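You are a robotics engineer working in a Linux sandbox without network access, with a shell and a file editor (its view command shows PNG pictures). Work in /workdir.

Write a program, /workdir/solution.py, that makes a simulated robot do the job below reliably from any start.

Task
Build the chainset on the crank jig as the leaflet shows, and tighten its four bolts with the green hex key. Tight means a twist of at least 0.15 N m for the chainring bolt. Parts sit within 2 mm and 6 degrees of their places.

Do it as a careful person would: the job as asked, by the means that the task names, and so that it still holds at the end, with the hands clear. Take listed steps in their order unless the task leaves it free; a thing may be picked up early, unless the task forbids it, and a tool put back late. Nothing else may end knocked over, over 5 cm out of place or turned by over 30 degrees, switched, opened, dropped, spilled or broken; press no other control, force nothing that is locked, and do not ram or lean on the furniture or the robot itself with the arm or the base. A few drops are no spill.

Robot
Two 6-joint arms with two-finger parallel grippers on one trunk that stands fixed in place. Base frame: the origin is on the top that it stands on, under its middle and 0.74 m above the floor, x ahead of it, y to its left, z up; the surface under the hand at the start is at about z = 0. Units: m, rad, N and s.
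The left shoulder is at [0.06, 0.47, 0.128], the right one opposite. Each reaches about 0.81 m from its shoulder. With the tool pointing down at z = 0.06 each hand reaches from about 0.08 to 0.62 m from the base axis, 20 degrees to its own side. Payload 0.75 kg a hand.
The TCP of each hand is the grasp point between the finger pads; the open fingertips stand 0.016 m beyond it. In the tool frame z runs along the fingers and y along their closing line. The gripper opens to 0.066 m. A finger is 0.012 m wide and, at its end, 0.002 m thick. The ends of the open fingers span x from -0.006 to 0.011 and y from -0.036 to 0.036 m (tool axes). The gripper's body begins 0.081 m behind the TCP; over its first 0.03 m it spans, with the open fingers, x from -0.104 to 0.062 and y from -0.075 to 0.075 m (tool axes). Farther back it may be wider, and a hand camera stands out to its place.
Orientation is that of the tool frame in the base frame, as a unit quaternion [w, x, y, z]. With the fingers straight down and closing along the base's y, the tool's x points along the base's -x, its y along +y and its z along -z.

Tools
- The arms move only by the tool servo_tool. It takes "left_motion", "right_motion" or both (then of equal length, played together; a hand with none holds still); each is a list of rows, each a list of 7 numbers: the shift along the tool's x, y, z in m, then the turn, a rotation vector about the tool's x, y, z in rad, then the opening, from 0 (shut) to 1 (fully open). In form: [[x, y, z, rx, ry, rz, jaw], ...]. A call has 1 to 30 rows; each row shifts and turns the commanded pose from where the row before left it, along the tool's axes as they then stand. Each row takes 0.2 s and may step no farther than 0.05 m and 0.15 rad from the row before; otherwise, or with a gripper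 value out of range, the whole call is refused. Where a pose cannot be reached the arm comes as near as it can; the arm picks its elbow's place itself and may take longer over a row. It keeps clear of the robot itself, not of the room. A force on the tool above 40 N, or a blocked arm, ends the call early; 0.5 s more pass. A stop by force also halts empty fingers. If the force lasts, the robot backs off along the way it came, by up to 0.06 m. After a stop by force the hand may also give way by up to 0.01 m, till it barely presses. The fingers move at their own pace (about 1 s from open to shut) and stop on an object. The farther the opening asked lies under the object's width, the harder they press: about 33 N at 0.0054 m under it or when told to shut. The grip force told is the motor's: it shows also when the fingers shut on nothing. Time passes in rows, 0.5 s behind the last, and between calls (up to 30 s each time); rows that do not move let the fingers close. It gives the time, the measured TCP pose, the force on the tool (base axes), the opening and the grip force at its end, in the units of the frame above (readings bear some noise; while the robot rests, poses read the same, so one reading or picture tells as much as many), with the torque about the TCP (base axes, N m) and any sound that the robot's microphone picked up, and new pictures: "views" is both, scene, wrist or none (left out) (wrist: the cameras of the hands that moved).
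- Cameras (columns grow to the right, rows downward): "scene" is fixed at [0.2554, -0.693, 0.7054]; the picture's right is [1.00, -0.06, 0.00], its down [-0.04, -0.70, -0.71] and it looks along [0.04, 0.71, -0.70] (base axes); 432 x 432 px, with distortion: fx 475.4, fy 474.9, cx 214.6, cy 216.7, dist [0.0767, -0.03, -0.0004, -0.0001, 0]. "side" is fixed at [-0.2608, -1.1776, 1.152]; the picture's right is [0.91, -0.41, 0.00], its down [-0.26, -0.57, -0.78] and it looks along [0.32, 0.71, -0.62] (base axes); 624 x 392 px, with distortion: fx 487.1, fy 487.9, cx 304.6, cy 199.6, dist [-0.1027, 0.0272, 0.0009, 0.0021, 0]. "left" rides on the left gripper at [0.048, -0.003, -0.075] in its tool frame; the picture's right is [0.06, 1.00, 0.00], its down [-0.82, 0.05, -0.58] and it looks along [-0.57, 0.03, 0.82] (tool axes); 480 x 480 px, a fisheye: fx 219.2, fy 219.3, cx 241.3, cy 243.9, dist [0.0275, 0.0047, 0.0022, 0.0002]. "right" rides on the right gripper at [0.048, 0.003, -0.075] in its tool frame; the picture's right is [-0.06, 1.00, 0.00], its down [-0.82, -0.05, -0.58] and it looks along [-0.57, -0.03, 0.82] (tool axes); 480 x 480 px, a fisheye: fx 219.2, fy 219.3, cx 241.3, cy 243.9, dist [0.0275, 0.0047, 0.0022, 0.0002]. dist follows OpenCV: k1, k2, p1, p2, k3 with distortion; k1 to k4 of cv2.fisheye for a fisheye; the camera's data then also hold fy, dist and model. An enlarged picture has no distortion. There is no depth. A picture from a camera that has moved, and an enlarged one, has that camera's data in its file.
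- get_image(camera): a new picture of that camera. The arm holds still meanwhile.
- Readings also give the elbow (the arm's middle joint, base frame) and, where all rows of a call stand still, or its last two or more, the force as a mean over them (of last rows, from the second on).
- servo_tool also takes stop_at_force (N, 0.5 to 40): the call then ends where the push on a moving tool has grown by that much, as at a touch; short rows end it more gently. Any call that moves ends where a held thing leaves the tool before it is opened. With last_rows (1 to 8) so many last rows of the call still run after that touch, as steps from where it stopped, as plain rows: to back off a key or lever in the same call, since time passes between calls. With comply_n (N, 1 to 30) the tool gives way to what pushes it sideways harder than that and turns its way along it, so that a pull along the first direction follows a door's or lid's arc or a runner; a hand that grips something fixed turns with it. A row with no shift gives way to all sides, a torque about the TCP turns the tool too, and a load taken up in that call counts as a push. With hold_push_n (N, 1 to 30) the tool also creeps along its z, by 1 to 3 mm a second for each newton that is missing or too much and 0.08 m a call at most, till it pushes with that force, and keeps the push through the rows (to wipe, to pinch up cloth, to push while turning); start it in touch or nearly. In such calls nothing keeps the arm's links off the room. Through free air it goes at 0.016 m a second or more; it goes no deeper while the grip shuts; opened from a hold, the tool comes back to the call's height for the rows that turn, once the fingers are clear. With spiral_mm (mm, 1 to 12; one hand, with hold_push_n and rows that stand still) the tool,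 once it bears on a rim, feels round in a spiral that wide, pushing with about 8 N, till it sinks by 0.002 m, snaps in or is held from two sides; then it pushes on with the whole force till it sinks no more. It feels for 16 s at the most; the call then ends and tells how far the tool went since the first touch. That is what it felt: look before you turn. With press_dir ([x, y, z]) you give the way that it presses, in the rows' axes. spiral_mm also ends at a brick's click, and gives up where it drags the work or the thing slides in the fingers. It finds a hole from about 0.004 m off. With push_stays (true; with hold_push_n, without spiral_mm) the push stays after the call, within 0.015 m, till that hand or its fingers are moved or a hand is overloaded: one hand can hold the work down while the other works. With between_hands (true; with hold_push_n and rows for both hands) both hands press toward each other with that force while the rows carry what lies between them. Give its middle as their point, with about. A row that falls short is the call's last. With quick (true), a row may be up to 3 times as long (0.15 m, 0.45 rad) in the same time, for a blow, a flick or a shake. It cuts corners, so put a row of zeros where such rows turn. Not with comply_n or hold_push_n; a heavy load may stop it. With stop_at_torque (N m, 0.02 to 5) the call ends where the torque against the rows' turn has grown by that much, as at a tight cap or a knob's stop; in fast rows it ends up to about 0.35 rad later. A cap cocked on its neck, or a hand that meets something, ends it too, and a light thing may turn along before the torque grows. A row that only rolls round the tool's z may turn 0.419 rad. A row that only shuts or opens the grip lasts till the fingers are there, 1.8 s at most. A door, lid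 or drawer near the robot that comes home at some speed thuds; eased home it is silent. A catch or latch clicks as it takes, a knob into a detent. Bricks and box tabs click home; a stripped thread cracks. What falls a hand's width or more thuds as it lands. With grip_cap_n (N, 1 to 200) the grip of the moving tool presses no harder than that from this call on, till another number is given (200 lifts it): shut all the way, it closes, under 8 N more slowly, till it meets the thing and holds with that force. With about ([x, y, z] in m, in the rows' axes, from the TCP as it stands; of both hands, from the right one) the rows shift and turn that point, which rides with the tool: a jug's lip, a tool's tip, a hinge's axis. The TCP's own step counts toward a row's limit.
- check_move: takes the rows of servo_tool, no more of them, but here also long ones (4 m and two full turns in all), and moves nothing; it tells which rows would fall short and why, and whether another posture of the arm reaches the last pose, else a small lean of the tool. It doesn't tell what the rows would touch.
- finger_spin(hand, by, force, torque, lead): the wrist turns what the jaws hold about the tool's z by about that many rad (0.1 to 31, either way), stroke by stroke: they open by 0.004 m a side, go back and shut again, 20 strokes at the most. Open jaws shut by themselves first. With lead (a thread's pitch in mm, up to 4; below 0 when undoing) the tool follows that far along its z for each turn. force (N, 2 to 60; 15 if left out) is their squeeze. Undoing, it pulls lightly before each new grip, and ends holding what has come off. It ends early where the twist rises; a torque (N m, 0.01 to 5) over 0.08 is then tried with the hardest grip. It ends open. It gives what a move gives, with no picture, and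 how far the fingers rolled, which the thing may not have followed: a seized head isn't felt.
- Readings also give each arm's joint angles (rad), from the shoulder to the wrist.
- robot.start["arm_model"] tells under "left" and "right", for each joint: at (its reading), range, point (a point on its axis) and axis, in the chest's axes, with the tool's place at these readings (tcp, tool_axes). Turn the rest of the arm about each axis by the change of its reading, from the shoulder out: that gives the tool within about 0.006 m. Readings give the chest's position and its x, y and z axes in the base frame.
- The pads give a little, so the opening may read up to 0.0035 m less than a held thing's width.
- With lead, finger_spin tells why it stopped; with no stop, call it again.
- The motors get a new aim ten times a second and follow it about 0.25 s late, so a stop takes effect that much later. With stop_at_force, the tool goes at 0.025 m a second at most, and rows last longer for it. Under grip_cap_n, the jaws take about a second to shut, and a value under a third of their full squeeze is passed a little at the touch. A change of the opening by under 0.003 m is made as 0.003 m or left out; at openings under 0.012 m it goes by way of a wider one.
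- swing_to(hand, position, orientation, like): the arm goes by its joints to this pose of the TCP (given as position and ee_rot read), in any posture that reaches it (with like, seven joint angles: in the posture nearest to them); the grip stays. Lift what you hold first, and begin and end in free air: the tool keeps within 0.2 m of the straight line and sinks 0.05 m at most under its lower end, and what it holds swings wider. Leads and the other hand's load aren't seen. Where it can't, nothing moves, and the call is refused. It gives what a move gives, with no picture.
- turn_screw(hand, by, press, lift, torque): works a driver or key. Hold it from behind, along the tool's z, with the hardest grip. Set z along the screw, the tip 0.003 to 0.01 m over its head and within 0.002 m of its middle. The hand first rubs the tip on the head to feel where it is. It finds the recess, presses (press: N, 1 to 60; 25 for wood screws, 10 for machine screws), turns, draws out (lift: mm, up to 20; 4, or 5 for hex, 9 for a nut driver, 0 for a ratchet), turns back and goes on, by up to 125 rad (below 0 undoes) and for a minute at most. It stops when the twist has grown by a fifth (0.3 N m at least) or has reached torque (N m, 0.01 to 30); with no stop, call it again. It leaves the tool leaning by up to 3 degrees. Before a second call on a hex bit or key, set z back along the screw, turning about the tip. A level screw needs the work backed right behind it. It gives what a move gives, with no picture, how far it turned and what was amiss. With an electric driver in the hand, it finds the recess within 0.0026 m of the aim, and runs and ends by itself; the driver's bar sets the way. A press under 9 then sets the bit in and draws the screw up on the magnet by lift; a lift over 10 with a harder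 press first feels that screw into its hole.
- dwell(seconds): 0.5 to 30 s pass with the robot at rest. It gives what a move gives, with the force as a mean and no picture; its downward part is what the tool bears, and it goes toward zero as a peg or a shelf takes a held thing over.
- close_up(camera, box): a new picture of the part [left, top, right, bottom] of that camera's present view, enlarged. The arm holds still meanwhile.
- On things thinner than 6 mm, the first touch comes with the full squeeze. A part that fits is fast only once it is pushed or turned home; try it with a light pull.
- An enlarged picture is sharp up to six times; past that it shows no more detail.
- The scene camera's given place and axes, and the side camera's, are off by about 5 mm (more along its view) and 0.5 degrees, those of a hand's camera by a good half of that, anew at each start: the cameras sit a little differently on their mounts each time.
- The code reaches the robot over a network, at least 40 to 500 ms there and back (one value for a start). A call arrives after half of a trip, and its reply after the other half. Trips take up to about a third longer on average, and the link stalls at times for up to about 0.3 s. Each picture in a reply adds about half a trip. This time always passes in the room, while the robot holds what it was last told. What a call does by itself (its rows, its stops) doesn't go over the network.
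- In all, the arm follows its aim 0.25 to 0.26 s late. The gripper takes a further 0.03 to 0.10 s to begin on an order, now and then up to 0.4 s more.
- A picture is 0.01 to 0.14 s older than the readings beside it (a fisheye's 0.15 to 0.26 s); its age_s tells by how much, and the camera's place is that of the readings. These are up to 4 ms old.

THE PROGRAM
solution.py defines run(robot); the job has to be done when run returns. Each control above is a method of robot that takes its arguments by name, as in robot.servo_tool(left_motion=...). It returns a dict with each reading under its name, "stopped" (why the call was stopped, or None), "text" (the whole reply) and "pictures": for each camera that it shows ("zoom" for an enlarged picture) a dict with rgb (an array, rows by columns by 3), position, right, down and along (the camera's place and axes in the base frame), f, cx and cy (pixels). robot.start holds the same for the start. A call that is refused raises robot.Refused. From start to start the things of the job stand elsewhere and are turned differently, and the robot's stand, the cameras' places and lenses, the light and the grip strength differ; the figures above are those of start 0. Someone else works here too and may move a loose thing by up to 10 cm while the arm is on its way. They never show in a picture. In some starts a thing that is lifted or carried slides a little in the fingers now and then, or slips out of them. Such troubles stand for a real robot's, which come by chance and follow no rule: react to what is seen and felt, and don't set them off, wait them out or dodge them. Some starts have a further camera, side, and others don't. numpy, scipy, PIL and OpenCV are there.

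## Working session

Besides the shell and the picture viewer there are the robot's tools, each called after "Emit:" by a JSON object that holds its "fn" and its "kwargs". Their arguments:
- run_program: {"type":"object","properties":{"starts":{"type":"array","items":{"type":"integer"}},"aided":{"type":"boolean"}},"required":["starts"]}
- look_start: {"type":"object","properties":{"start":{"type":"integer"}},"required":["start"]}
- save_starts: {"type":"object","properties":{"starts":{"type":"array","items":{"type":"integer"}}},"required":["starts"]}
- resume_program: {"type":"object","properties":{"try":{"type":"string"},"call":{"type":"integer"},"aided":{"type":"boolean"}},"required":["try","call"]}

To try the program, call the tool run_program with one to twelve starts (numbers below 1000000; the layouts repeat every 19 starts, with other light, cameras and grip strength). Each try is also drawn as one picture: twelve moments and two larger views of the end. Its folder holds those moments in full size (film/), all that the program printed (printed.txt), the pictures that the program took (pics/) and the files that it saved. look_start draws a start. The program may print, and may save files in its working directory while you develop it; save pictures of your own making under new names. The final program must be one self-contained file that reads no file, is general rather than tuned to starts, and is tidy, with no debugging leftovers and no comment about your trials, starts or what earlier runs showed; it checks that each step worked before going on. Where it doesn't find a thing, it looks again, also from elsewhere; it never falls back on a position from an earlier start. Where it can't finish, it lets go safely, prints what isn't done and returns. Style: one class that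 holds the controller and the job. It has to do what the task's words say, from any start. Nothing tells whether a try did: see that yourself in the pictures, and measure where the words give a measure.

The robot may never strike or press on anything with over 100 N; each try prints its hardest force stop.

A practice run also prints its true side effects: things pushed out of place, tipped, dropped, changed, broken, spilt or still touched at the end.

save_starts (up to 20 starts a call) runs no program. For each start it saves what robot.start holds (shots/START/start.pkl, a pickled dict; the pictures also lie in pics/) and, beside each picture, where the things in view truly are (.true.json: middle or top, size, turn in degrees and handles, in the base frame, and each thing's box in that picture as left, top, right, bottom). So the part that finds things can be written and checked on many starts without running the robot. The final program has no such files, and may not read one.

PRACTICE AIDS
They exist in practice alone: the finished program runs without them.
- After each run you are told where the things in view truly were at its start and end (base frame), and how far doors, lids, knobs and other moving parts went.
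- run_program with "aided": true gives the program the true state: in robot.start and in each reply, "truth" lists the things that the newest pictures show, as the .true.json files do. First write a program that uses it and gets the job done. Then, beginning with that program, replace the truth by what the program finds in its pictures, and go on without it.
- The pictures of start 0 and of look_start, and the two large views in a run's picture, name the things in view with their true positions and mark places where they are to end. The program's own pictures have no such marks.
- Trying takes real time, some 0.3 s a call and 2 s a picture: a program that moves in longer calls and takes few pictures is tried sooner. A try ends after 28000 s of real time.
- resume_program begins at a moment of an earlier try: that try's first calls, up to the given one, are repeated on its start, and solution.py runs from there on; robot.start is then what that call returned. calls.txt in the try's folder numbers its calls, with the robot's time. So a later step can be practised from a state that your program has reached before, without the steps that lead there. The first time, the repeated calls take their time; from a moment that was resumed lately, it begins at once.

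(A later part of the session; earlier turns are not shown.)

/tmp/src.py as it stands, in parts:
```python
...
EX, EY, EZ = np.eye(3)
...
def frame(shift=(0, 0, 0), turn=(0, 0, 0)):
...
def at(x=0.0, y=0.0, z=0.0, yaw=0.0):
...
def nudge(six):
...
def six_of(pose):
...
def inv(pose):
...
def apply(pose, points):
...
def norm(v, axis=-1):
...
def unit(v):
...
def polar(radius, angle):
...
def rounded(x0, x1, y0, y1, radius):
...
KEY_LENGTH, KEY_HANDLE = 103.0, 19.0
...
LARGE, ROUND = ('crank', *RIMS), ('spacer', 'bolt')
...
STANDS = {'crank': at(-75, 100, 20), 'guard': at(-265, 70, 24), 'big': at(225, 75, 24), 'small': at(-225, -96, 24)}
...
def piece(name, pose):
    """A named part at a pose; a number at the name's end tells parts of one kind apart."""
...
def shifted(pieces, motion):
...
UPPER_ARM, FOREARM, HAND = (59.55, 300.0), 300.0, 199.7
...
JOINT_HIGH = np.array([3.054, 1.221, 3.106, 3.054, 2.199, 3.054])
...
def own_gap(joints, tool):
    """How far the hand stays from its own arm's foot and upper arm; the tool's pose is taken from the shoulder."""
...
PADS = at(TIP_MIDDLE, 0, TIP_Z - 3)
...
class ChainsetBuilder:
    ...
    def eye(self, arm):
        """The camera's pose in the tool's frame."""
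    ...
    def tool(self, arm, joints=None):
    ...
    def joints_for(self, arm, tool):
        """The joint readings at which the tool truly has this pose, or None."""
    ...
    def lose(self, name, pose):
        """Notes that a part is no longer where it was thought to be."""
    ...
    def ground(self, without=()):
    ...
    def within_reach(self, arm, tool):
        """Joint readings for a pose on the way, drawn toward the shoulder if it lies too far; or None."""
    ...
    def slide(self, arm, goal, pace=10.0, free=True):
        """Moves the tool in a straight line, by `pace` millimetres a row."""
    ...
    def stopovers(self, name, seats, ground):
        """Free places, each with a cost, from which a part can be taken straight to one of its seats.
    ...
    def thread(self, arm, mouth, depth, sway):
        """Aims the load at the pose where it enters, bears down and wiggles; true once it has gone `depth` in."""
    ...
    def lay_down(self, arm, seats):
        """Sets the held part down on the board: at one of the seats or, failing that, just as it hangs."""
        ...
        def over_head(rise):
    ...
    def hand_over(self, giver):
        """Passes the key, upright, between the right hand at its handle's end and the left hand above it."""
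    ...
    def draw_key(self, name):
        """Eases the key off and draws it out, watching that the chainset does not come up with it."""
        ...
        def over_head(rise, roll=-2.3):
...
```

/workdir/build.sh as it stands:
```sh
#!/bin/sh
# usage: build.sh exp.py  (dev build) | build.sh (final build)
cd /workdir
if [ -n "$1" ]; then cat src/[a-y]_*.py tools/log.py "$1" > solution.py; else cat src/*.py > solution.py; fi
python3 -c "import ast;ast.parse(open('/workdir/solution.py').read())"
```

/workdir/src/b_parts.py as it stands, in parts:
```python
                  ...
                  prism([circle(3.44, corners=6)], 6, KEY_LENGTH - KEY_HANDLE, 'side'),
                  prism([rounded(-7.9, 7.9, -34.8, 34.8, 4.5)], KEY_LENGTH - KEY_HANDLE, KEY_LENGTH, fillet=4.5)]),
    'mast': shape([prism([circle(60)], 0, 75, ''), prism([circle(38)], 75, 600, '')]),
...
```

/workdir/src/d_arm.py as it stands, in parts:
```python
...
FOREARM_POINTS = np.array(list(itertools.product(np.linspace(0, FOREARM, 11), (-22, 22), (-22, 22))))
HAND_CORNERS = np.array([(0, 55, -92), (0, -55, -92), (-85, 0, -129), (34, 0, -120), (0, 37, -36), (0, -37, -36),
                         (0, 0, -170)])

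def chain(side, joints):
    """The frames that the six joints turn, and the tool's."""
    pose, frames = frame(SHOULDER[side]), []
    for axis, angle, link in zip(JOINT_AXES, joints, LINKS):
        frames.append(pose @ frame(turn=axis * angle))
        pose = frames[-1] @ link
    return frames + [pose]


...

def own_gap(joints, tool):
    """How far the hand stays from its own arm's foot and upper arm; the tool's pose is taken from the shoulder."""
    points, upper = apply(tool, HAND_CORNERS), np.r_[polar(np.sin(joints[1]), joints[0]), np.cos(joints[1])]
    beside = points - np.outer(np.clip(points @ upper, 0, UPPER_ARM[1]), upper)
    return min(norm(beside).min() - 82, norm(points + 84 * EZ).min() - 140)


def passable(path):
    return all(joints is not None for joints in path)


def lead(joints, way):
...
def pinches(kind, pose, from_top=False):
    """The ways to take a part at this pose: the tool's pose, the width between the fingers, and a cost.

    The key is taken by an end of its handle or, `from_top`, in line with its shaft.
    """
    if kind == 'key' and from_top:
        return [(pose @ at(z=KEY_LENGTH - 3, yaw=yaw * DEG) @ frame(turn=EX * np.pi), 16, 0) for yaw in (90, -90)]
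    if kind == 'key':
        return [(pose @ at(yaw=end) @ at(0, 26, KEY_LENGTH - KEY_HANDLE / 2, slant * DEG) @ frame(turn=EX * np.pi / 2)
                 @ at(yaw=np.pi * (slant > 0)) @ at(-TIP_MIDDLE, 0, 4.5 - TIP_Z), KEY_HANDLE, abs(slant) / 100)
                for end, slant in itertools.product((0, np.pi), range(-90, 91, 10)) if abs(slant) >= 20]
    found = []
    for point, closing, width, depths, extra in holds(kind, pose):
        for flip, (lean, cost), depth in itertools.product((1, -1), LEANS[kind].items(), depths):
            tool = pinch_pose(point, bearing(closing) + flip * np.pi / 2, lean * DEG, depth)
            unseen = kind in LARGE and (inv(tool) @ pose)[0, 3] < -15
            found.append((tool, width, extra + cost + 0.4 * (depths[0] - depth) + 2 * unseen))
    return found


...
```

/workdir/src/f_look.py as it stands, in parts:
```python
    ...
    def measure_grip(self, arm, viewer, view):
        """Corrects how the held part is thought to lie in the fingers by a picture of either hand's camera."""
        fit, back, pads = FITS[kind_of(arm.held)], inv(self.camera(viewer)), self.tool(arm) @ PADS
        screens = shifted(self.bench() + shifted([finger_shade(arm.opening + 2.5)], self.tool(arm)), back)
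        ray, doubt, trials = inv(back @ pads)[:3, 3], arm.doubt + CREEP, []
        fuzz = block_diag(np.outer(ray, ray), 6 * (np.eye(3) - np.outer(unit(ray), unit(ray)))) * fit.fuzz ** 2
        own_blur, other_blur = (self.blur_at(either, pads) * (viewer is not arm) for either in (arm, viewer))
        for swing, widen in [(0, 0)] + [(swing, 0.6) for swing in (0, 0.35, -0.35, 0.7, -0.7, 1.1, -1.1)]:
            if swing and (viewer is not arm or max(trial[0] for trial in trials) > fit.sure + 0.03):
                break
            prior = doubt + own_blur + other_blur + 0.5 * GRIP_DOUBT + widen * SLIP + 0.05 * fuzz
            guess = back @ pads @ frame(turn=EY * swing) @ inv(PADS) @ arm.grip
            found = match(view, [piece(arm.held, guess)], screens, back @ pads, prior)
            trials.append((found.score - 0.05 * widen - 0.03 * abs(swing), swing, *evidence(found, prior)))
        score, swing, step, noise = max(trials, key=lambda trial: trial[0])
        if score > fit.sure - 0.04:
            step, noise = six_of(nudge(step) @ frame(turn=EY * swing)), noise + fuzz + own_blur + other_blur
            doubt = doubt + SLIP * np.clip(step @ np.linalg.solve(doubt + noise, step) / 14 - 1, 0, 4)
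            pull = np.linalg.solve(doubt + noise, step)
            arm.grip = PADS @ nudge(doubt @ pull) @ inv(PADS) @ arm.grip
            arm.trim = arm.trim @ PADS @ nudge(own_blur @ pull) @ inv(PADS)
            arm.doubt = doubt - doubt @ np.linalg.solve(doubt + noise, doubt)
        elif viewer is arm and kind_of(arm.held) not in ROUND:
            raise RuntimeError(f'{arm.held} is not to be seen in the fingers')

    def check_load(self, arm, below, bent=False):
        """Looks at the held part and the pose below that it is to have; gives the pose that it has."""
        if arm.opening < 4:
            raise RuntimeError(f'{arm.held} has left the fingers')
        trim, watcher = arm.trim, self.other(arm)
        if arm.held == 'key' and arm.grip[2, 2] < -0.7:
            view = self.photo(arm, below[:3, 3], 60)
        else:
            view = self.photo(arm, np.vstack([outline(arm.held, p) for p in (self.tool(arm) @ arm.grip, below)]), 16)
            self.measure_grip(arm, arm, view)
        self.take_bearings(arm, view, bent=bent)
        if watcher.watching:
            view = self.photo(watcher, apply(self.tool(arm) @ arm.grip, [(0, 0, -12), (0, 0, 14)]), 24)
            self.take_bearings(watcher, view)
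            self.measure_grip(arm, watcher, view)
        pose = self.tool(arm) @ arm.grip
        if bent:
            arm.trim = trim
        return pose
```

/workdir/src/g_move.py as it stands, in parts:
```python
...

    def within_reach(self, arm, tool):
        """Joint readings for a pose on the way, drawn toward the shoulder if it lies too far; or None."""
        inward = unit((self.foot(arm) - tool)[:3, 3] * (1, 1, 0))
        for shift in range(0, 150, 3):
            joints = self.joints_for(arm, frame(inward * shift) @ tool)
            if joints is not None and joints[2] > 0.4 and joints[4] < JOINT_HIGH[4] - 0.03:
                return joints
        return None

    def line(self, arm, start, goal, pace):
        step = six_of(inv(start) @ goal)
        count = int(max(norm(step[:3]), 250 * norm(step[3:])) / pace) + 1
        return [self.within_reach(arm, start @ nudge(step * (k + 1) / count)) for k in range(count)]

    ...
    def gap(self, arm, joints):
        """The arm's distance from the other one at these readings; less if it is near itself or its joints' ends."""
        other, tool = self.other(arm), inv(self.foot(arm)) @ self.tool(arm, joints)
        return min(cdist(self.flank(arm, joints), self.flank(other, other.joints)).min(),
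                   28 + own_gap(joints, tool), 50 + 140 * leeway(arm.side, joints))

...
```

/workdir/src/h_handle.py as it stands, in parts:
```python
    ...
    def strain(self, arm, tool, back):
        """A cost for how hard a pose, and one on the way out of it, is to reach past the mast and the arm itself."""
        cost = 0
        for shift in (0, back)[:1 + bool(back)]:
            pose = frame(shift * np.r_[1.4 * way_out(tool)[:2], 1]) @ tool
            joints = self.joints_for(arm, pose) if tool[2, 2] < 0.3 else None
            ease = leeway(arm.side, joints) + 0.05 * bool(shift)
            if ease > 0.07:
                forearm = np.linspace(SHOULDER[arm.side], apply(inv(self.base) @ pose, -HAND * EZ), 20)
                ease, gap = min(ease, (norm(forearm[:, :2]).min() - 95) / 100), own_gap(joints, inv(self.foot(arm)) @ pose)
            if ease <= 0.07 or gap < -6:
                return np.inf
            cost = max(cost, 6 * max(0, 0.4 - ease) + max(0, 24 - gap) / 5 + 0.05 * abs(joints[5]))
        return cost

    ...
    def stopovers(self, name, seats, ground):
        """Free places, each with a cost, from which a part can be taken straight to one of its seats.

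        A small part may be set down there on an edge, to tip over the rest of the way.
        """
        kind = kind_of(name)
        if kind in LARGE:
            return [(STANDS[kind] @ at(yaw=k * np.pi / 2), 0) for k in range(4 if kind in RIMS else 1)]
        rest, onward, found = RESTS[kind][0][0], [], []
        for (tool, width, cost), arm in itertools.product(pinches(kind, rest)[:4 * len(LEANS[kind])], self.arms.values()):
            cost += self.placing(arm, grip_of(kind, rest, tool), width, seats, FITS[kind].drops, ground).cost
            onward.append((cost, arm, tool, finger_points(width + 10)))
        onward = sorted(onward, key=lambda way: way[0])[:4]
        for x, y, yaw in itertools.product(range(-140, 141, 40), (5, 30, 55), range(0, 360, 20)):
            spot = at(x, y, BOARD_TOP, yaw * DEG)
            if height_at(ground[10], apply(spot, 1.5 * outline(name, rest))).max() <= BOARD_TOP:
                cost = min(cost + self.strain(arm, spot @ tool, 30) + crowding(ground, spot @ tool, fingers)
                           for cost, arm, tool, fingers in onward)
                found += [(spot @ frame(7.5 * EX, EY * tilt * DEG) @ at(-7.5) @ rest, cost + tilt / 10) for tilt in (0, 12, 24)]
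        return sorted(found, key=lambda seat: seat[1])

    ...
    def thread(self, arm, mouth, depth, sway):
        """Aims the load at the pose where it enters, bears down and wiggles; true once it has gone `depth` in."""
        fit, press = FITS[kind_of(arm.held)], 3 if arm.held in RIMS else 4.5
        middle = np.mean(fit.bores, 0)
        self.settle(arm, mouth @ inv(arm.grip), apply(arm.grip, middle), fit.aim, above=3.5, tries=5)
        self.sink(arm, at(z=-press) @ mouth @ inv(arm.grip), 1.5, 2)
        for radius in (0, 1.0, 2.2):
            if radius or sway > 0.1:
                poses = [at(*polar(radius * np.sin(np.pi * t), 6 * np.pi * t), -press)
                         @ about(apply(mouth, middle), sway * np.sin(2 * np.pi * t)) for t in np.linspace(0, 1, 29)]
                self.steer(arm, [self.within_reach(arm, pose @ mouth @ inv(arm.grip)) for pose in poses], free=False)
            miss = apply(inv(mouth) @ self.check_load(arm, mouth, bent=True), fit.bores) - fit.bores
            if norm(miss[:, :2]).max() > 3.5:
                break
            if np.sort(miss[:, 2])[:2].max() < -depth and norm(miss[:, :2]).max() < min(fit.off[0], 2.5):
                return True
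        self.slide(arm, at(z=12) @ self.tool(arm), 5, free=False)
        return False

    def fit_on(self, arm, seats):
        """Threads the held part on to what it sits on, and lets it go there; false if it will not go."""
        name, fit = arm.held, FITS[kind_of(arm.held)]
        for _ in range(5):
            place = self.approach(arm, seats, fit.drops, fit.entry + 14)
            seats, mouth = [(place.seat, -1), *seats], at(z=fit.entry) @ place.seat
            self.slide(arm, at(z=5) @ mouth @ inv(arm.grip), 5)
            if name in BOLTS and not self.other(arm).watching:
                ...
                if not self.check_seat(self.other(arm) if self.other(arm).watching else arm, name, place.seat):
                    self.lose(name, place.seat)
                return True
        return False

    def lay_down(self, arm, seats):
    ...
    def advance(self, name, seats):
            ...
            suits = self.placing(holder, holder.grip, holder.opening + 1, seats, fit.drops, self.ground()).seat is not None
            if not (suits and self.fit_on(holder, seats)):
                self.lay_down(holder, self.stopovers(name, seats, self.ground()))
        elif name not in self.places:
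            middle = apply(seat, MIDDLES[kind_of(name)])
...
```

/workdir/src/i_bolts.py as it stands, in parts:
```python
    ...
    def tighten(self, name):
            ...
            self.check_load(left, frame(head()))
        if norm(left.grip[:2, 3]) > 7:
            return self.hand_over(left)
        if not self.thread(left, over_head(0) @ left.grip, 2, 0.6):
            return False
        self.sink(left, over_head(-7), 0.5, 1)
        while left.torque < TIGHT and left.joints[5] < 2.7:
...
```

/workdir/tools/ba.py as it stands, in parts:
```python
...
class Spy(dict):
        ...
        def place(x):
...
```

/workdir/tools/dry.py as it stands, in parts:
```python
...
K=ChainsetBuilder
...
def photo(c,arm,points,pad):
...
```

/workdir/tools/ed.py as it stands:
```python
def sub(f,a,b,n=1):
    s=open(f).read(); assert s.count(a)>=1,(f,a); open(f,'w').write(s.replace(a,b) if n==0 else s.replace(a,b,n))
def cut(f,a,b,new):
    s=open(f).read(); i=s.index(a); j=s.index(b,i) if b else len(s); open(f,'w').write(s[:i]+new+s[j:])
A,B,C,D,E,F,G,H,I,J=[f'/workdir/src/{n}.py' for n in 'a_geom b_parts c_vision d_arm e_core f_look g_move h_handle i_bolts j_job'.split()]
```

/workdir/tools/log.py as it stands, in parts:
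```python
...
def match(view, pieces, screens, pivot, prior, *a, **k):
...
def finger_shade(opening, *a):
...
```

```bash
cd /workdir && export OMP_NUM_THREADS=1 && cat > /tmp/e2.py <<'EOF'
exec(open('/workdir/tools/ed.py').read())
cut(D,"HAND_CORNERS =","\n\ndef chain","""HAND_BALLS = np.array([(x, side * y, z, radius) for side in (1, -1) for x, y, z, radius in (
    (0, 0, -163, 44), (-110, 26, -120, 0), (63, 10, -94, 0), (0, 39, -79, 41), (0, 38, -33, 25), (2, 32, -3, 15))])
""")
cut(D,"def own_gap","\n\ndef passable",'''def own_gap(joints, tool):
    """The room to spare between the hand and its own arm's foot and upper arm, for a pose taken from the shoulder.

    A margin is kept everywhere but just over the table, where things have to be fetched.
    """
    points, upper = apply(tool, HAND_BALLS[:, :3]), np.r_[polar(np.sin(joints[1]), joints[0]), np.cos(joints[1])]
    beside = points - np.outer(np.clip(points @ upper, 0, UPPER_ARM[1]), upper)
    corner = np.c_[np.abs(points[:, :2]), points[:, 2]] - (43, 43, -71)
    gaps = np.array([norm(beside) - 48, norm(corner) - 54, norm(points + 98 * EZ) - 104]) - HAND_BALLS[:, 3]
    return gaps.min() - np.clip(tool[2, 3] + 83, -8, 20)
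''')
cut(G,"    def within_reach","    def line",'''    def within_reach(self, arm, tool):
        """Joint readings for a pose on the way, drawn in or pushed out if it lies too far or too near; or None."""
        foot = self.foot(arm)
        for shift in np.outer(range(50), (3, -2)).ravel():
            pose = frame(shift * unit((foot - tool)[:3, 3] * (1, 1, 0))) @ tool
            joints = self.joints_for(arm, pose)
            if (joints is not None and joints[2] > 0.4 and joints[4] < JOINT_HIGH[4] - 0.03
                    and own_gap(joints, inv(foot) @ pose) > -2):
                return joints
        return None

''')
sub(G,"28 + own_gap","38 + own_gap")
sub(H,"ease <= 0.07 or gap < -6:","ease <= 0.07 or gap < -shift:")
sub(H,"max(0, 24 - gap) / 5","max(0, 24 - gap) / 6")
EOF
python3 /tmp/e2.py; cat tools/dry.py
```

```text
# kinematic dry run with perfect senses
exec(open('/workdir/tools/rep.py').read())
def lead(j,w): return np.zeros(6)
K=ChainsetBuilder
K.note=lambda s,r: r
_init=K.__init__
def init(s,robot):
    _init(s,robot)
    for h,a in s.arms.items(): a.joints=read_joints(robot.start,h); a.opening=66; a.torque=a.force=0; a.width=None
K.__init__=init
WARN=[]
def segs(c,arm):
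    L=[l[:3,3] for l in c.links(arm,arm.joints)]; P=[L[1],L[2],L[3],L[3]+(L[6]-L[3])*.5]
    return np.vstack([np.linspace(a,b,12) for a,b in zip(P,P[1:])])
def play(c,arm,aims,rest=1):
    arm.watching=False; g=c.ground(['key'] if any(a.held=='key' for a in c.arms.values()) else [])[0]; by=callers(7); CALLS[0]+=1; CLOCK[0]+=.9+.2*(rest+len(aims)); worst={}
    for q in aims:
        if np.abs(q-arm.joints).max()>.45: worst['jump']=-np.abs(q-arm.joints).max()
        arm.joints=np.array(q); t=c.tool(arm); o=c.other(arm)
        for k,v in dict(body=headroom(g,apply(t,HAND_POINTS))-3,fing=headroom(g,apply(t,finger_points(round(max(arm.opening,arm.jaw)))))+(7.5 if 'thread' in by or 'start_bolt' in by and arm.jaw<11 and not arm.held else 1),
            own=own_gap(arm.joints,inv(c.foot(arm))@t)-14,hands=c.gap(arm,arm.joints)-(0 if 'hand_over' in by else 35),links=cdist(segs(c,arm),np.vstack([segs(c,o),apply(c.tool(o),HAND_POINTS)])).min()-80,
            mast=norm(segs(c,arm)[:,:2]-c.base[:2,3]).min()-70,lee=leeway(arm.side,arm.joints),elb=500-SHOULDER[arm.side][1]-np.sin(q[0])*elbow_reach(q),linkg=headroom(g,segs(c,arm)[12:])-35).items():
            if v<0: worst[k]=min(worst.get(k,0),v)
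    arm.command=forward(arm.side,arm.joints)
    if not arm.held: arm.opening=arm.jaw
    if arm.jaw<11: arm.opening=(arm.width or 13)-1
    if worst: say('WARN',arm.side,str({k:round(float(v),2) for k,v in worst.items()}),by); WARN.append(LINES[-1])
K.play=play
_pinch=K.pinch
def pinch(c,p): p.arm.width=p.width; _pinch(c,p)
K.pinch=pinch
def photo(c,arm,points,pad):
    s=c.sees(arm,c.tool(arm),np.atleast_2d(points),30).mean()
    if s<.25: say('WARN blind',arm.side,float(s),callers(5)); WARN.append(LINES[-1])
K.photo=photo
K.take_bearings=K.measure_grip=lambda *a,**k:None
K.study_fingers=K.find_board=lambda *a:True
K.measure=lambda c,arm,v,name,guess,spread:(guess,1.)
K.identify=lambda c,arm,v,name,p,span:(c.places[name],1.)
def search(c,names):
    for n in names:
        p=c.truebolts.pop() if c.truebolts else at(*c.lost[n][:2],12,1.)@RESTS[kind_of(n)][0][0]; c.hover(apply(p,MIDDLES['bolt']),280); c.hover(apply(p,MIDDLES['bolt']),190); c.places[n]=p
    return True
K.search=search
def swing(c):
    for h,a in c.arms.items(): a.joints=backward(h,PARKED[h]); a.command=PARKED[h]
K.swing_aside=swing
_twist=K.twist
def twist(c,arm,by,point=(0,0,0)):
    _twist(c,arm,by,point)
    if arm.held: arm.torque=max(0,arm.torque+by*.5) if by>0 else 0
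    elif by>0:
        n=min(c.seated&set(BOLTS),key=lambda n:norm((c.places[n]-c.tool(arm))[:2,3])); c.places[n]=at(z=-by*PITCH/2/np.pi)@c.places[n]
K.twist=twist
exec(open('/workdir/tools/log.py').read())
def checkpoint(c,tag): say('CHECKPOINT',tag)
def true_poses(s,rng=None):
    out=[]
    for p,yaw,tilt in bolts_of(s):
        lv=12 if p[2]>14 else 0
        out.append(at(*p[:2],lv,rng.uniform(0,6.28))@RESTS['bolt'][2 if tilt>150 else 1 if tilt<80 else 0][0])
    while len(out)<4: out.append(at(140+30*len(out),-20,12,1.)@RESTS['bolt'][0][0])
    return out
if __name__=='__main__':
  import collections
  for s in map(int,sys.argv[1:]):
    LINES.clear(); WARN.clear(); LOG.clear(); CALLS[0]=0; CLOCK[0]=0; DEPTH[0]=0; t=time.time()
    c=offline(s%19); c.robot.last=collections.defaultdict(float); c.robot.Refused=KeyboardInterrupt; c.truebolts=true_poses(s,np.random.default_rng(s))
    try: c.build()
    except Exception: traceback.print_exc(limit=-4)
    open(f'/tmp/dry{s}.txt','w').write('\n'.join(LINES)); print('==',s,'calls',CALLS[0],'clock %.0f cpu %.0f'%(CLOCK[0],time.time()-t),'laydowns',sum('>lay_down' in l for l in LINES))
    for l in ([l for l in LINES if 'MISHAP' in l][:3]+WARN[:6]): print('   ',' '.join(l.split())[:200])
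    print('    warns',len(WARN),flush=True)
```

```bash
cd /workdir && export OMP_NUM_THREADS=1 && cat > /tmp/e3.py <<'EOF'
exec(open('/workdir/tools/ed.py').read())
sub(B,"rounded(-7.9, 7.9,","rounded(-7.82, 7.82,")
sub(F,"""            step, noise = six_of(nudge(step) @ frame(turn=EY * swing)), noise + fuzz + own_blur + other_blur
""","""            step, noise = six_of(nudge(step) @ frame(turn=EY * swing)), noise + fuzz + own_blur + other_blur
            # The key's dark tip is easily mistaken from the side; its handle tells better how far it has slid.
            noise[2, 2] += 1e3 * (arm.held == 'key' and viewer is not arm and abs(step[2]) > 3)
""")
sub(F,"""    def check_load(self""",'''    def measure_handle(self, arm, view):
        """Corrects how far the key stands out of the fingers that hold it from above, by their own camera's picture."""
        back, prior = inv(self.eye(arm)), np.diag([3.2, 0.9, 3.2, 0.035, 0.08, 0.035]) ** 2
        screens = shifted([finger_shade(arm.opening + 2.5)], back)
        found = match(view, [piece('key', back @ arm.grip)], screens, back @ PADS, prior)
        if found.score > 0.45:
            arm.grip = at(z=found.step[2] * (1 if abs(found.step[2]) > 2.5 else 0.35)) @ arm.grip

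    def check_load(self''')
sub(F,"""            view = self.photo(arm, below[:3, 3], 60)
""","""            view = self.photo(arm, below[:3, 3], 60)
            self.measure_handle(arm, view)
""")
sub(H,"""        self.slide(arm, at(z=12) @ self.tool(arm), 5, free=False)
        return False

    def fit_on""","""        return False

    def fit_on""")
sub(H,"""                    self.lose(name, place.seat)
                return True
        return False""","""                    self.lose(name, place.seat)
                return True
            self.slide(arm, at(z=12) @ self.tool(arm), 5, free=False)
        return False""")
sub(H,"""        if kind in LARGE:
            return [(STANDS""","""        if kind == 'key':
            return []
        if kind in LARGE:
            return [(STANDS""")
sub(H,"""            if not (suits and self.fit_on(holder, seats)):
                self.lay_down(holder, self.stopovers(name, seats, self.ground()))
""","""            if suits and self.fit_on(holder, seats):
                return name in self.seated
            if name == 'key':
                self.hand_over(holder)
            else:
                self.lay_down(holder, self.stopovers(name, seats, self.ground()))
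""")
sub(I,"""        if norm(left.grip[:2, 3]) > 7:
            return self.hand_over(left)
        if not self.thread(left, over_head(0) @ left.grip, 2, 0.6):
            return False
""","""        if norm(left.grip[:2, 3]) > 7 or left.grip[2, 3] > KEY_LENGTH + 5:
            return self.hand_over(left)
        if not self.thread(left, over_head(0) @ left.grip, 1.5, 0.6):
            return self.draw_key(name)
""")
sub('/workdir/tools/dry.py',"K.take_bearings=K.measure_grip=","K.take_bearings=K.measure_handle=K.measure_grip=")
sub('/workdir/tools/dry.py',"@t)-14,","@t)+2,")
EOF
python3 /tmp/e3.py; cat tools/log.py | head -120; ls /tmp/key_*.pkl
```

```text
# ---- development logging (not part of the final program)
import pickle, time, traceback, sys, os
np.set_printoptions(precision=2, suppress=True, linewidth=200)
LOG, CALLS, LINES, OWNER, DEPTH, CHUNK, CLOCK = [], [0], [], [], [0], [0], [0.0]
D6 = np.repeat([1, 1 / DEG], 3)
def state_of(c, skip):
    state = {k: v for k, v in vars(c).items() if k not in skip}; keep = [(a.lens.rgb, a.lens.slopes) for a in c.arms.values()]
    for a in c.arms.values(): a.lens.rgb = a.lens.slopes = None
    out = pickle.dumps((CALLS[0], state))
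    for a, k in zip(c.arms.values(), keep): a.lens.rgb, a.lens.slopes = k
    return out
_note = ChainsetBuilder.note
def note(self, r): OWNER[:] = [self]; return _note(self, r)
ChainsetBuilder.note = note
def short(x):
    if isinstance(x, (float, np.floating)): return '%.2f' % x
    if isinstance(x, np.ndarray) and x.shape == (4, 4):
        return '<%.1f %.1f %.1f y%.0f t%.1f>' % (*x[:3, 3], bearing(x[:, 0] if abs(x[2, 2]) > .7 else x[:, 2]) / DEG, np.arccos(np.clip(x[2, 2], -1, 1)) / DEG)
    if isinstance(x, Record):
        if hasattr(x, 'side'): return x.side
        if hasattr(x, 'rgb'): return 'pic%d' % x.n
        if hasattr(x, 'number'): return 'pick(%s %s cost %.2f w%.0f gap%.1f tool%s)' % (x.arm.side, x.name, x.cost, x.width, x.gap, short(x.tool))
        if hasattr(x, 'seat'): return 'place(%.2f %s drop %s)' % (x.cost, short(x.seat), x.drop)
    if isinstance(x, dict): return '{}'
    if isinstance(x, np.ndarray) and x.size > 12: return 'arr'
    if isinstance(x, (list, tuple)): return '(' + ' '.join(short(v) for v in x[:(6 if len(x) <= 6 and not (x and isinstance(x[0], tuple)) else 1)]) + (' ..%d' % len(x) if len(x) > 6 else '') + ')'
    return str(x)
def say(*a):
    LINES.append(f'[{CALLS[0]} {CLOCK[0]:.0f}s] ' + ' ' * DEPTH[0] + ' '.join(short(x) for x in a))
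def callers(n=4):
    f = sys._getframe(2); out = []
    while f and len(out) < n:
        if f.f_code.co_name not in ('<listcomp>', '<genexpr>', 'call', 'wrapped'): out.append(f.f_code.co_name)
        f = f.f_back
    return '<'.join(out)
class Spy:
    def __init__(s, robot): s.robot = robot; s.start = robot.start; s.Refused = robot.Refused; s.last = robot.start
    def __getattr__(s, name):
        def call(**kw):
            r = getattr(s.robot, name)(**kw); CALLS[0] += 1
            e = dict(kind=name, n=CALLS[0], by=callers(6), kw={k: v for k, v in kw.items() if 'motion' not in k}, r={k: v for k, v in r.items() if k != 'pictures'})
            for k, p in (r.get('pictures') or {}).items():
                if OWNER: e['state'] = state_of(OWNER[0], ('robot', 'sightings'))
                p['n'] = CALLS[0]
                e['pic'] = {**p, 'rgb': cv2.imencode('.jpg', np.asarray(p['rgb'])[..., ::-1], [1, 96, cv2.IMWRITE_JPEG_SAMPLING_FACTOR, cv2.IMWRITE_JPEG_SAMPLING_FACTOR_444])[1]}
            if 'left_position' in r: s.last = r
            CLOCK[0] = r.get('clock', CLOCK[0])
            if r.get('stopped'): say('HALT', name, r['stopped'], e['by'])
            LOG.append(e)
            if len(LOG) > 600: dump()
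            return r
        return call
_view_of, _match = view_of, match
def view_of(p):
    v = _view_of(p); v.n = p.get('n', 0); return v
def match(view, pieces, screens, pivot, prior, *a, **k):
    m = _match(view, pieces, screens, pivot, prior, *a, **k)
    slim = lambda ps: [(p.name, p.pose, getattr(p.shape, 'opening', None)) for p in ps]
    LOG.append(dict(kind='match', n=view.n, by=callers(), pieces=slim(pieces), screens=slim(screens), pivot=pivot, prior=prior, m=vars(m)))
    say('~match', view.n, callers(1), pieces[0].name if len(pieces) == 1 else len(pieces), 'score', float(m.score), 'n', m.count, 'strain', float(m.strain), m.step * D6)
    return m
_shade = finger_shade
def finger_shade(opening, *a):
    p = _shade(opening, *a); p.shape.opening = opening; return p
def traced(name, after=None):
    f = getattr(ChainsetBuilder, name)
    def wrapped(self, *a, **k):
        n0, t0 = CALLS[0], time.process_time()
        if after is None: say('>' + name, *a, *k.values())
        DEPTH[0] += 1
        try: out = f(self, *a, **k)
        except RuntimeError as e:
            if not hasattr(e, 'told'): e.told = 1; say('MISHAP', e, 'in', name)
            raise
        finally: DEPTH[0] -= 1
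        if after is None and out is not None: say('=' + name, out)
        elif after is True: say(name, *a, *k.values(), '->', out, '(cpu %.1f)' % (time.process_time() - t0))
        elif after: after(self, out, CALLS[0] - n0, *a, **k)
        return out
    setattr(ChainsetBuilder, name, wrapped)
for n in 'search take approach thread fit_on lay_down let_go recover hand_over start_bolt tighten clear_away'.split(): traced(n)
for n in 'plan identify measure check_seat check_load check_height hover find_board travel'.split(): traced(n, True)
traced('stand_by', lambda s, out, n, arm, p: say('stand_by', arm, arm.watching, s.camera(arm)[:3, 3] - p))
traced('measure_grip', lambda s, out, n, arm, w, v: say('grip', w.side, arm.held, six_of(arm.grip) * D6))
traced('twist', lambda s, out, n, arm, by, *a: say('twist', by, 'torque', arm.torque, 'roll', arm.joints[5], s.tool(arm)))
traced('settle', lambda s, out, n, arm, goal, point, *a, **k: say('settle', arm.side, out, n, apply(s.tool(arm), point) - apply(goal, point)))
traced('sink', lambda s, out, n, arm, goal, *a, **k: say('sink', arm.side, n, (s.tool(arm) - goal)[:3, 3], 'F', s.robot.last[arm.side + '_contact_force']))
traced('set_jaw', lambda s, out, n, arm, o: say('jaw', arm.side, o, '->', arm.opening, 'F', s.robot.last[arm.side + '_grip_force']))
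_steer = ChainsetBuilder.steer
def steer(self, arm, path, rest=1, free=True, **k):
    q0, d0 = arm.joints, arm.droop
    _steer(self, arm, path, rest, free, **k)
    LOG.append(dict(kind='steer', n=CALLS[0], side=arm.side, by=callers(1), q0=q0, goal=path[-1], q=arm.joints, aim=backward(arm.side, arm.command), droop=d0, lag=arm.lag, free=free, held=arm.held, len=len(path)))
ChainsetBuilder.steer = steer
def checkpoint(c, tag):
    open(f'ck_{CALLS[0]:04d}.pkl', 'wb').write(state_of(c, ('robot',))); say('CHECKPOINT', tag)
_persist = ChainsetBuilder.persist
def persist(self, step, *args):
    self.step_no = getattr(self, 'step_no', -1) + 1
    checkpoint(self, '%d %s' % (self.step_no, ([s[0] for s in self.steps()] + ['end'] * 9)[self.step_no])); return _persist(self, step, *args)
ChainsetBuilder.persist = persist
def restore(robot, pattern):
    import glob
    off = lambda state: max(np.abs(a.joints - read_joints(robot.start, h)).max() for h, a in state['arms'].items())
    f, (n, state) = min([(f, pickle.load(open(f, 'rb'))) for f in glob.glob(pattern)], key=lambda t: off(t[1][1]))
    c = ChainsetBuilder.__new__(ChainsetBuilder); vars(c).update(state); c.robot = robot; CALLS[0] = n; say('RESTORED', f, 1e3 * off(state))
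    c.note(robot.start); return c
def carry_on(c, count=99):
    first = c.step_no; c.step_no -= 1
    try:
        for s in c.steps()[first:first + count]: c.persist(*s[1:])
    finally: c.persist(c.stand_clear)
def dump():
    pickle.dump(LOG, open('log%02d.pkl' % CHUNK[0], 'wb')); CHUNK[0] += 1; LOG.clear(); open('trace.txt', 'w').write('\n'.join(LINES) + '\n')
def run(robot):
    t0 = time.time()
    try: body(Spy(robot))
    except Exception: traceback.print_exc(limit=-3); LINES.append(traceback.format_exc())
    dump(); print('real %.0f cpu %.0f mishaps %d' % (time.time() - t0, time.process_time(), sum('MISHAP' in l for l in LINES)))
/tmp/key_025_start12.pkl
/tmp/key_025_start17.pkl
/tmp/key_025_start5.pkl
/tmp/key_025_start7.pkl
/tmp/key_025_start8.pkl
/tmp/key_026_start0.pkl
/tmp/key_026_start1.pkl
/tmp/key_026_start11.pkl
/tmp/key_026_start13.pkl
/tmp/key_026_start16.pkl
/tmp/key_026_start2.pkl
/tmp/key_026_start6.pkl
/tmp/key_026_start9.pkl
/tmp/key_029_start15.pkl
/tmp/key_029_start18.pkl
/tmp/key_029_start19.pkl
/tmp/key_029_start22.pkl
/tmp/key_029_start25.pkl
/tmp/key_029_start27.pkl
/tmp/key_029_start28.pkl
/tmp/key_029_start3.pkl
/tmp/key_029_start33.pkl
/tmp/key_029_start4.pkl
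```

```bash
cd /workdir && export OMP_NUM_THREADS=1 && (python3 tools/dry.py 14 33 10 > /tmp/d1.out 2>&1 & python3 tools/dry.py 29 4 22 > /tmp/d2.out 2>&1; wait); cat /tmp/d1.out /tmp/d2.out; python3 /tmp/k2.py $(ls /tmp/key_*.pkl | sed 's/.*key_//;s/.pkl//' | head -6) | awk 'NR%6==1||NR%6==4||NR%6==5'
```

```text
The chainset is built and its four bolts are tight.
== 14 calls 469 clock 1224 cpu 65 laydowns 2
    [327 879s] WARN right {'fing': -25.43} steer<steer<slide<pinch<pinch<take<fetch_key
    [328 880s] WARN right {'fing': -28.69} steer<steer<slide<pinch<pinch<take<fetch_key
    [466 1211s] WARN right {'fing': -29.33} steer<steer<slide<let_go<fit_on<advance<put_key_back
    warns 3
The chainset is built and its four bolts are tight.
== 33 calls 469 clock 1211 cpu 64 laydowns 2
    [327 866s] WARN right {'fing': -25.43} steer<steer<slide<pinch<pinch<take<fetch_key
    [328 867s] WARN right {'fing': -28.69} steer<steer<slide<pinch<pinch<take<fetch_key
    [466 1198s] WARN right {'fing': -29.33} steer<steer<slide<let_go<fit_on<advance<put_key_back
    warns 3
The chainset is built and its four bolts are tight.
== 10 calls 476 clock 1239 cpu 64 laydowns 2
    [332 886s] WARN right {'fing': -25.43} steer<steer<slide<pinch<pinch<take<fetch_key
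    [333 887s] WARN right {'fing': -31.01} steer<steer<slide<pinch<pinch<take<fetch_key
    [472 1222s] WARN right {'fing': -31.19} steer<steer<slide<let_go<fit_on<advance<put_key_back
    warns 3
The chainset is built and its four bolts are tight.
== 29 calls 461 clock 1197 cpu 60 laydowns 1
    [317 844s] WARN right {'fing': -25.43} steer<steer<slide<pinch<pinch<take<fetch_key
    [318 845s] WARN right {'fing': -31.01} steer<steer<slide<pinch<pinch<take<fetch_key
    [457 1180s] WARN right {'fing': -31.19} steer<steer<slide<let_go<fit_on<advance<put_key_back
    warns 3
The chainset is built and its four bolts are tight.
== 4 calls 471 clock 1254 cpu 66 laydowns 2
    [177 475s] WARN right {'fing': -0.36} steer<steer<slide<pinch<pinch<take<advance
    [329 905s] WARN right {'fing': -25.43} steer<steer<slide<pinch<pinch<take<fetch_key
    [330 907s] WARN right {'fing': -28.69} steer<steer<slide<pinch<pinch<take<fetch_key
    [468 1241s] WARN right {'fing': -29.33} steer<steer<slide<let_go<fit_on<advance<put_key_back
    warns 4
The chainset is built and its four bolts are tight.
== 22 calls 458 clock 1204 cpu 59 laydowns 1
    [198 505s] WARN left {'lee': -0.03} steer<steer<travel<stand_by<fit_on<advance<start_bolt
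    [316 842s] WARN right {'fing': -25.43} steer<steer<slide<pinch<pinch<take<fetch_key
    [317 843s] WARN right {'fing': -28.68} steer<steer<slide<pinch<pinch<take<fetch_key
    [455 1190s] WARN right {'fing': -29.32} steer<steer<slide<let_go<fit_on<advance<put_key_back
    warns 4
025_start12
   98   97   97   97   97   97   94   94   94   93   95   93   94   95   94   94   94   92   93   93   93   93   92   91   92   93   93   93   92   91   90   93
   97   97   97   97   97   97   96   97   97   97   96   96   97   96   96   96   97   95   95   95   95   95   95   96   95   95   95   95   95   96   96   95
025_start17
   99   98   98   98   99   98   98   98   98   98   99   98   98   98   98   97   97   96   96   96   96   95   95   95   95   94   94   94   94   93   94   93
   98   98   98   98   98   98   98   98   98   98   98   98   98   98   98   96   96   96   97   96   95   96   95   95   96   94   93   93   93   93   93   93
025_start5
   99   99   98   98   98   98  103  104  105  104  104  104  103  103  103  103  102  102  102  102  102  103  102  103  103  103  103  103  103  103  103  103
   97   97   97   97   98   98  104  104  104  105  105  104  103  103  103  103  103  102  102  102  103  102  103  102  103  102  103  102  102  102  102  102
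025_start7
   98   98   99   99   96   96   95   97   95   96   95   96   95   94   95   95   95   96   94   94   94   94   95   95   93   93   94   95   95   93   93   93
   98   98   99   99   95   94   95   96   96   93   93   96   95   95   94   94   95   94   95   94   94   94   93   94   94   94   93   93   94   93   94   93
025_start8
   98   96   97   97   97   94   94   94   94   94   95   96   96   95   93   93   93   92   92   97   97   98   98   98   96   95   97   96   97
   97   96   97   97   96   96   96   95   96   96   95   95   95   95   93   93   93   92   92   97   96   97   97   96   96   96   97   97   97
026_start0
   99   98   98   98   98   96   96   98   98   96  102  101  101  101  101  101  101  102  100  102  102  100
   98   97   98   98   97   97   97   97   97   97  102  102  101  102  101  101  101  101  101  101  102  101
```

```bash
cd /workdir && cp tools/exp_all.py exp.py && ./build.sh exp.py && cp -r src /tmp/src_031; cat exp.py
```

```text
def body(robot):
    ChainsetBuilder(robot).build()
```

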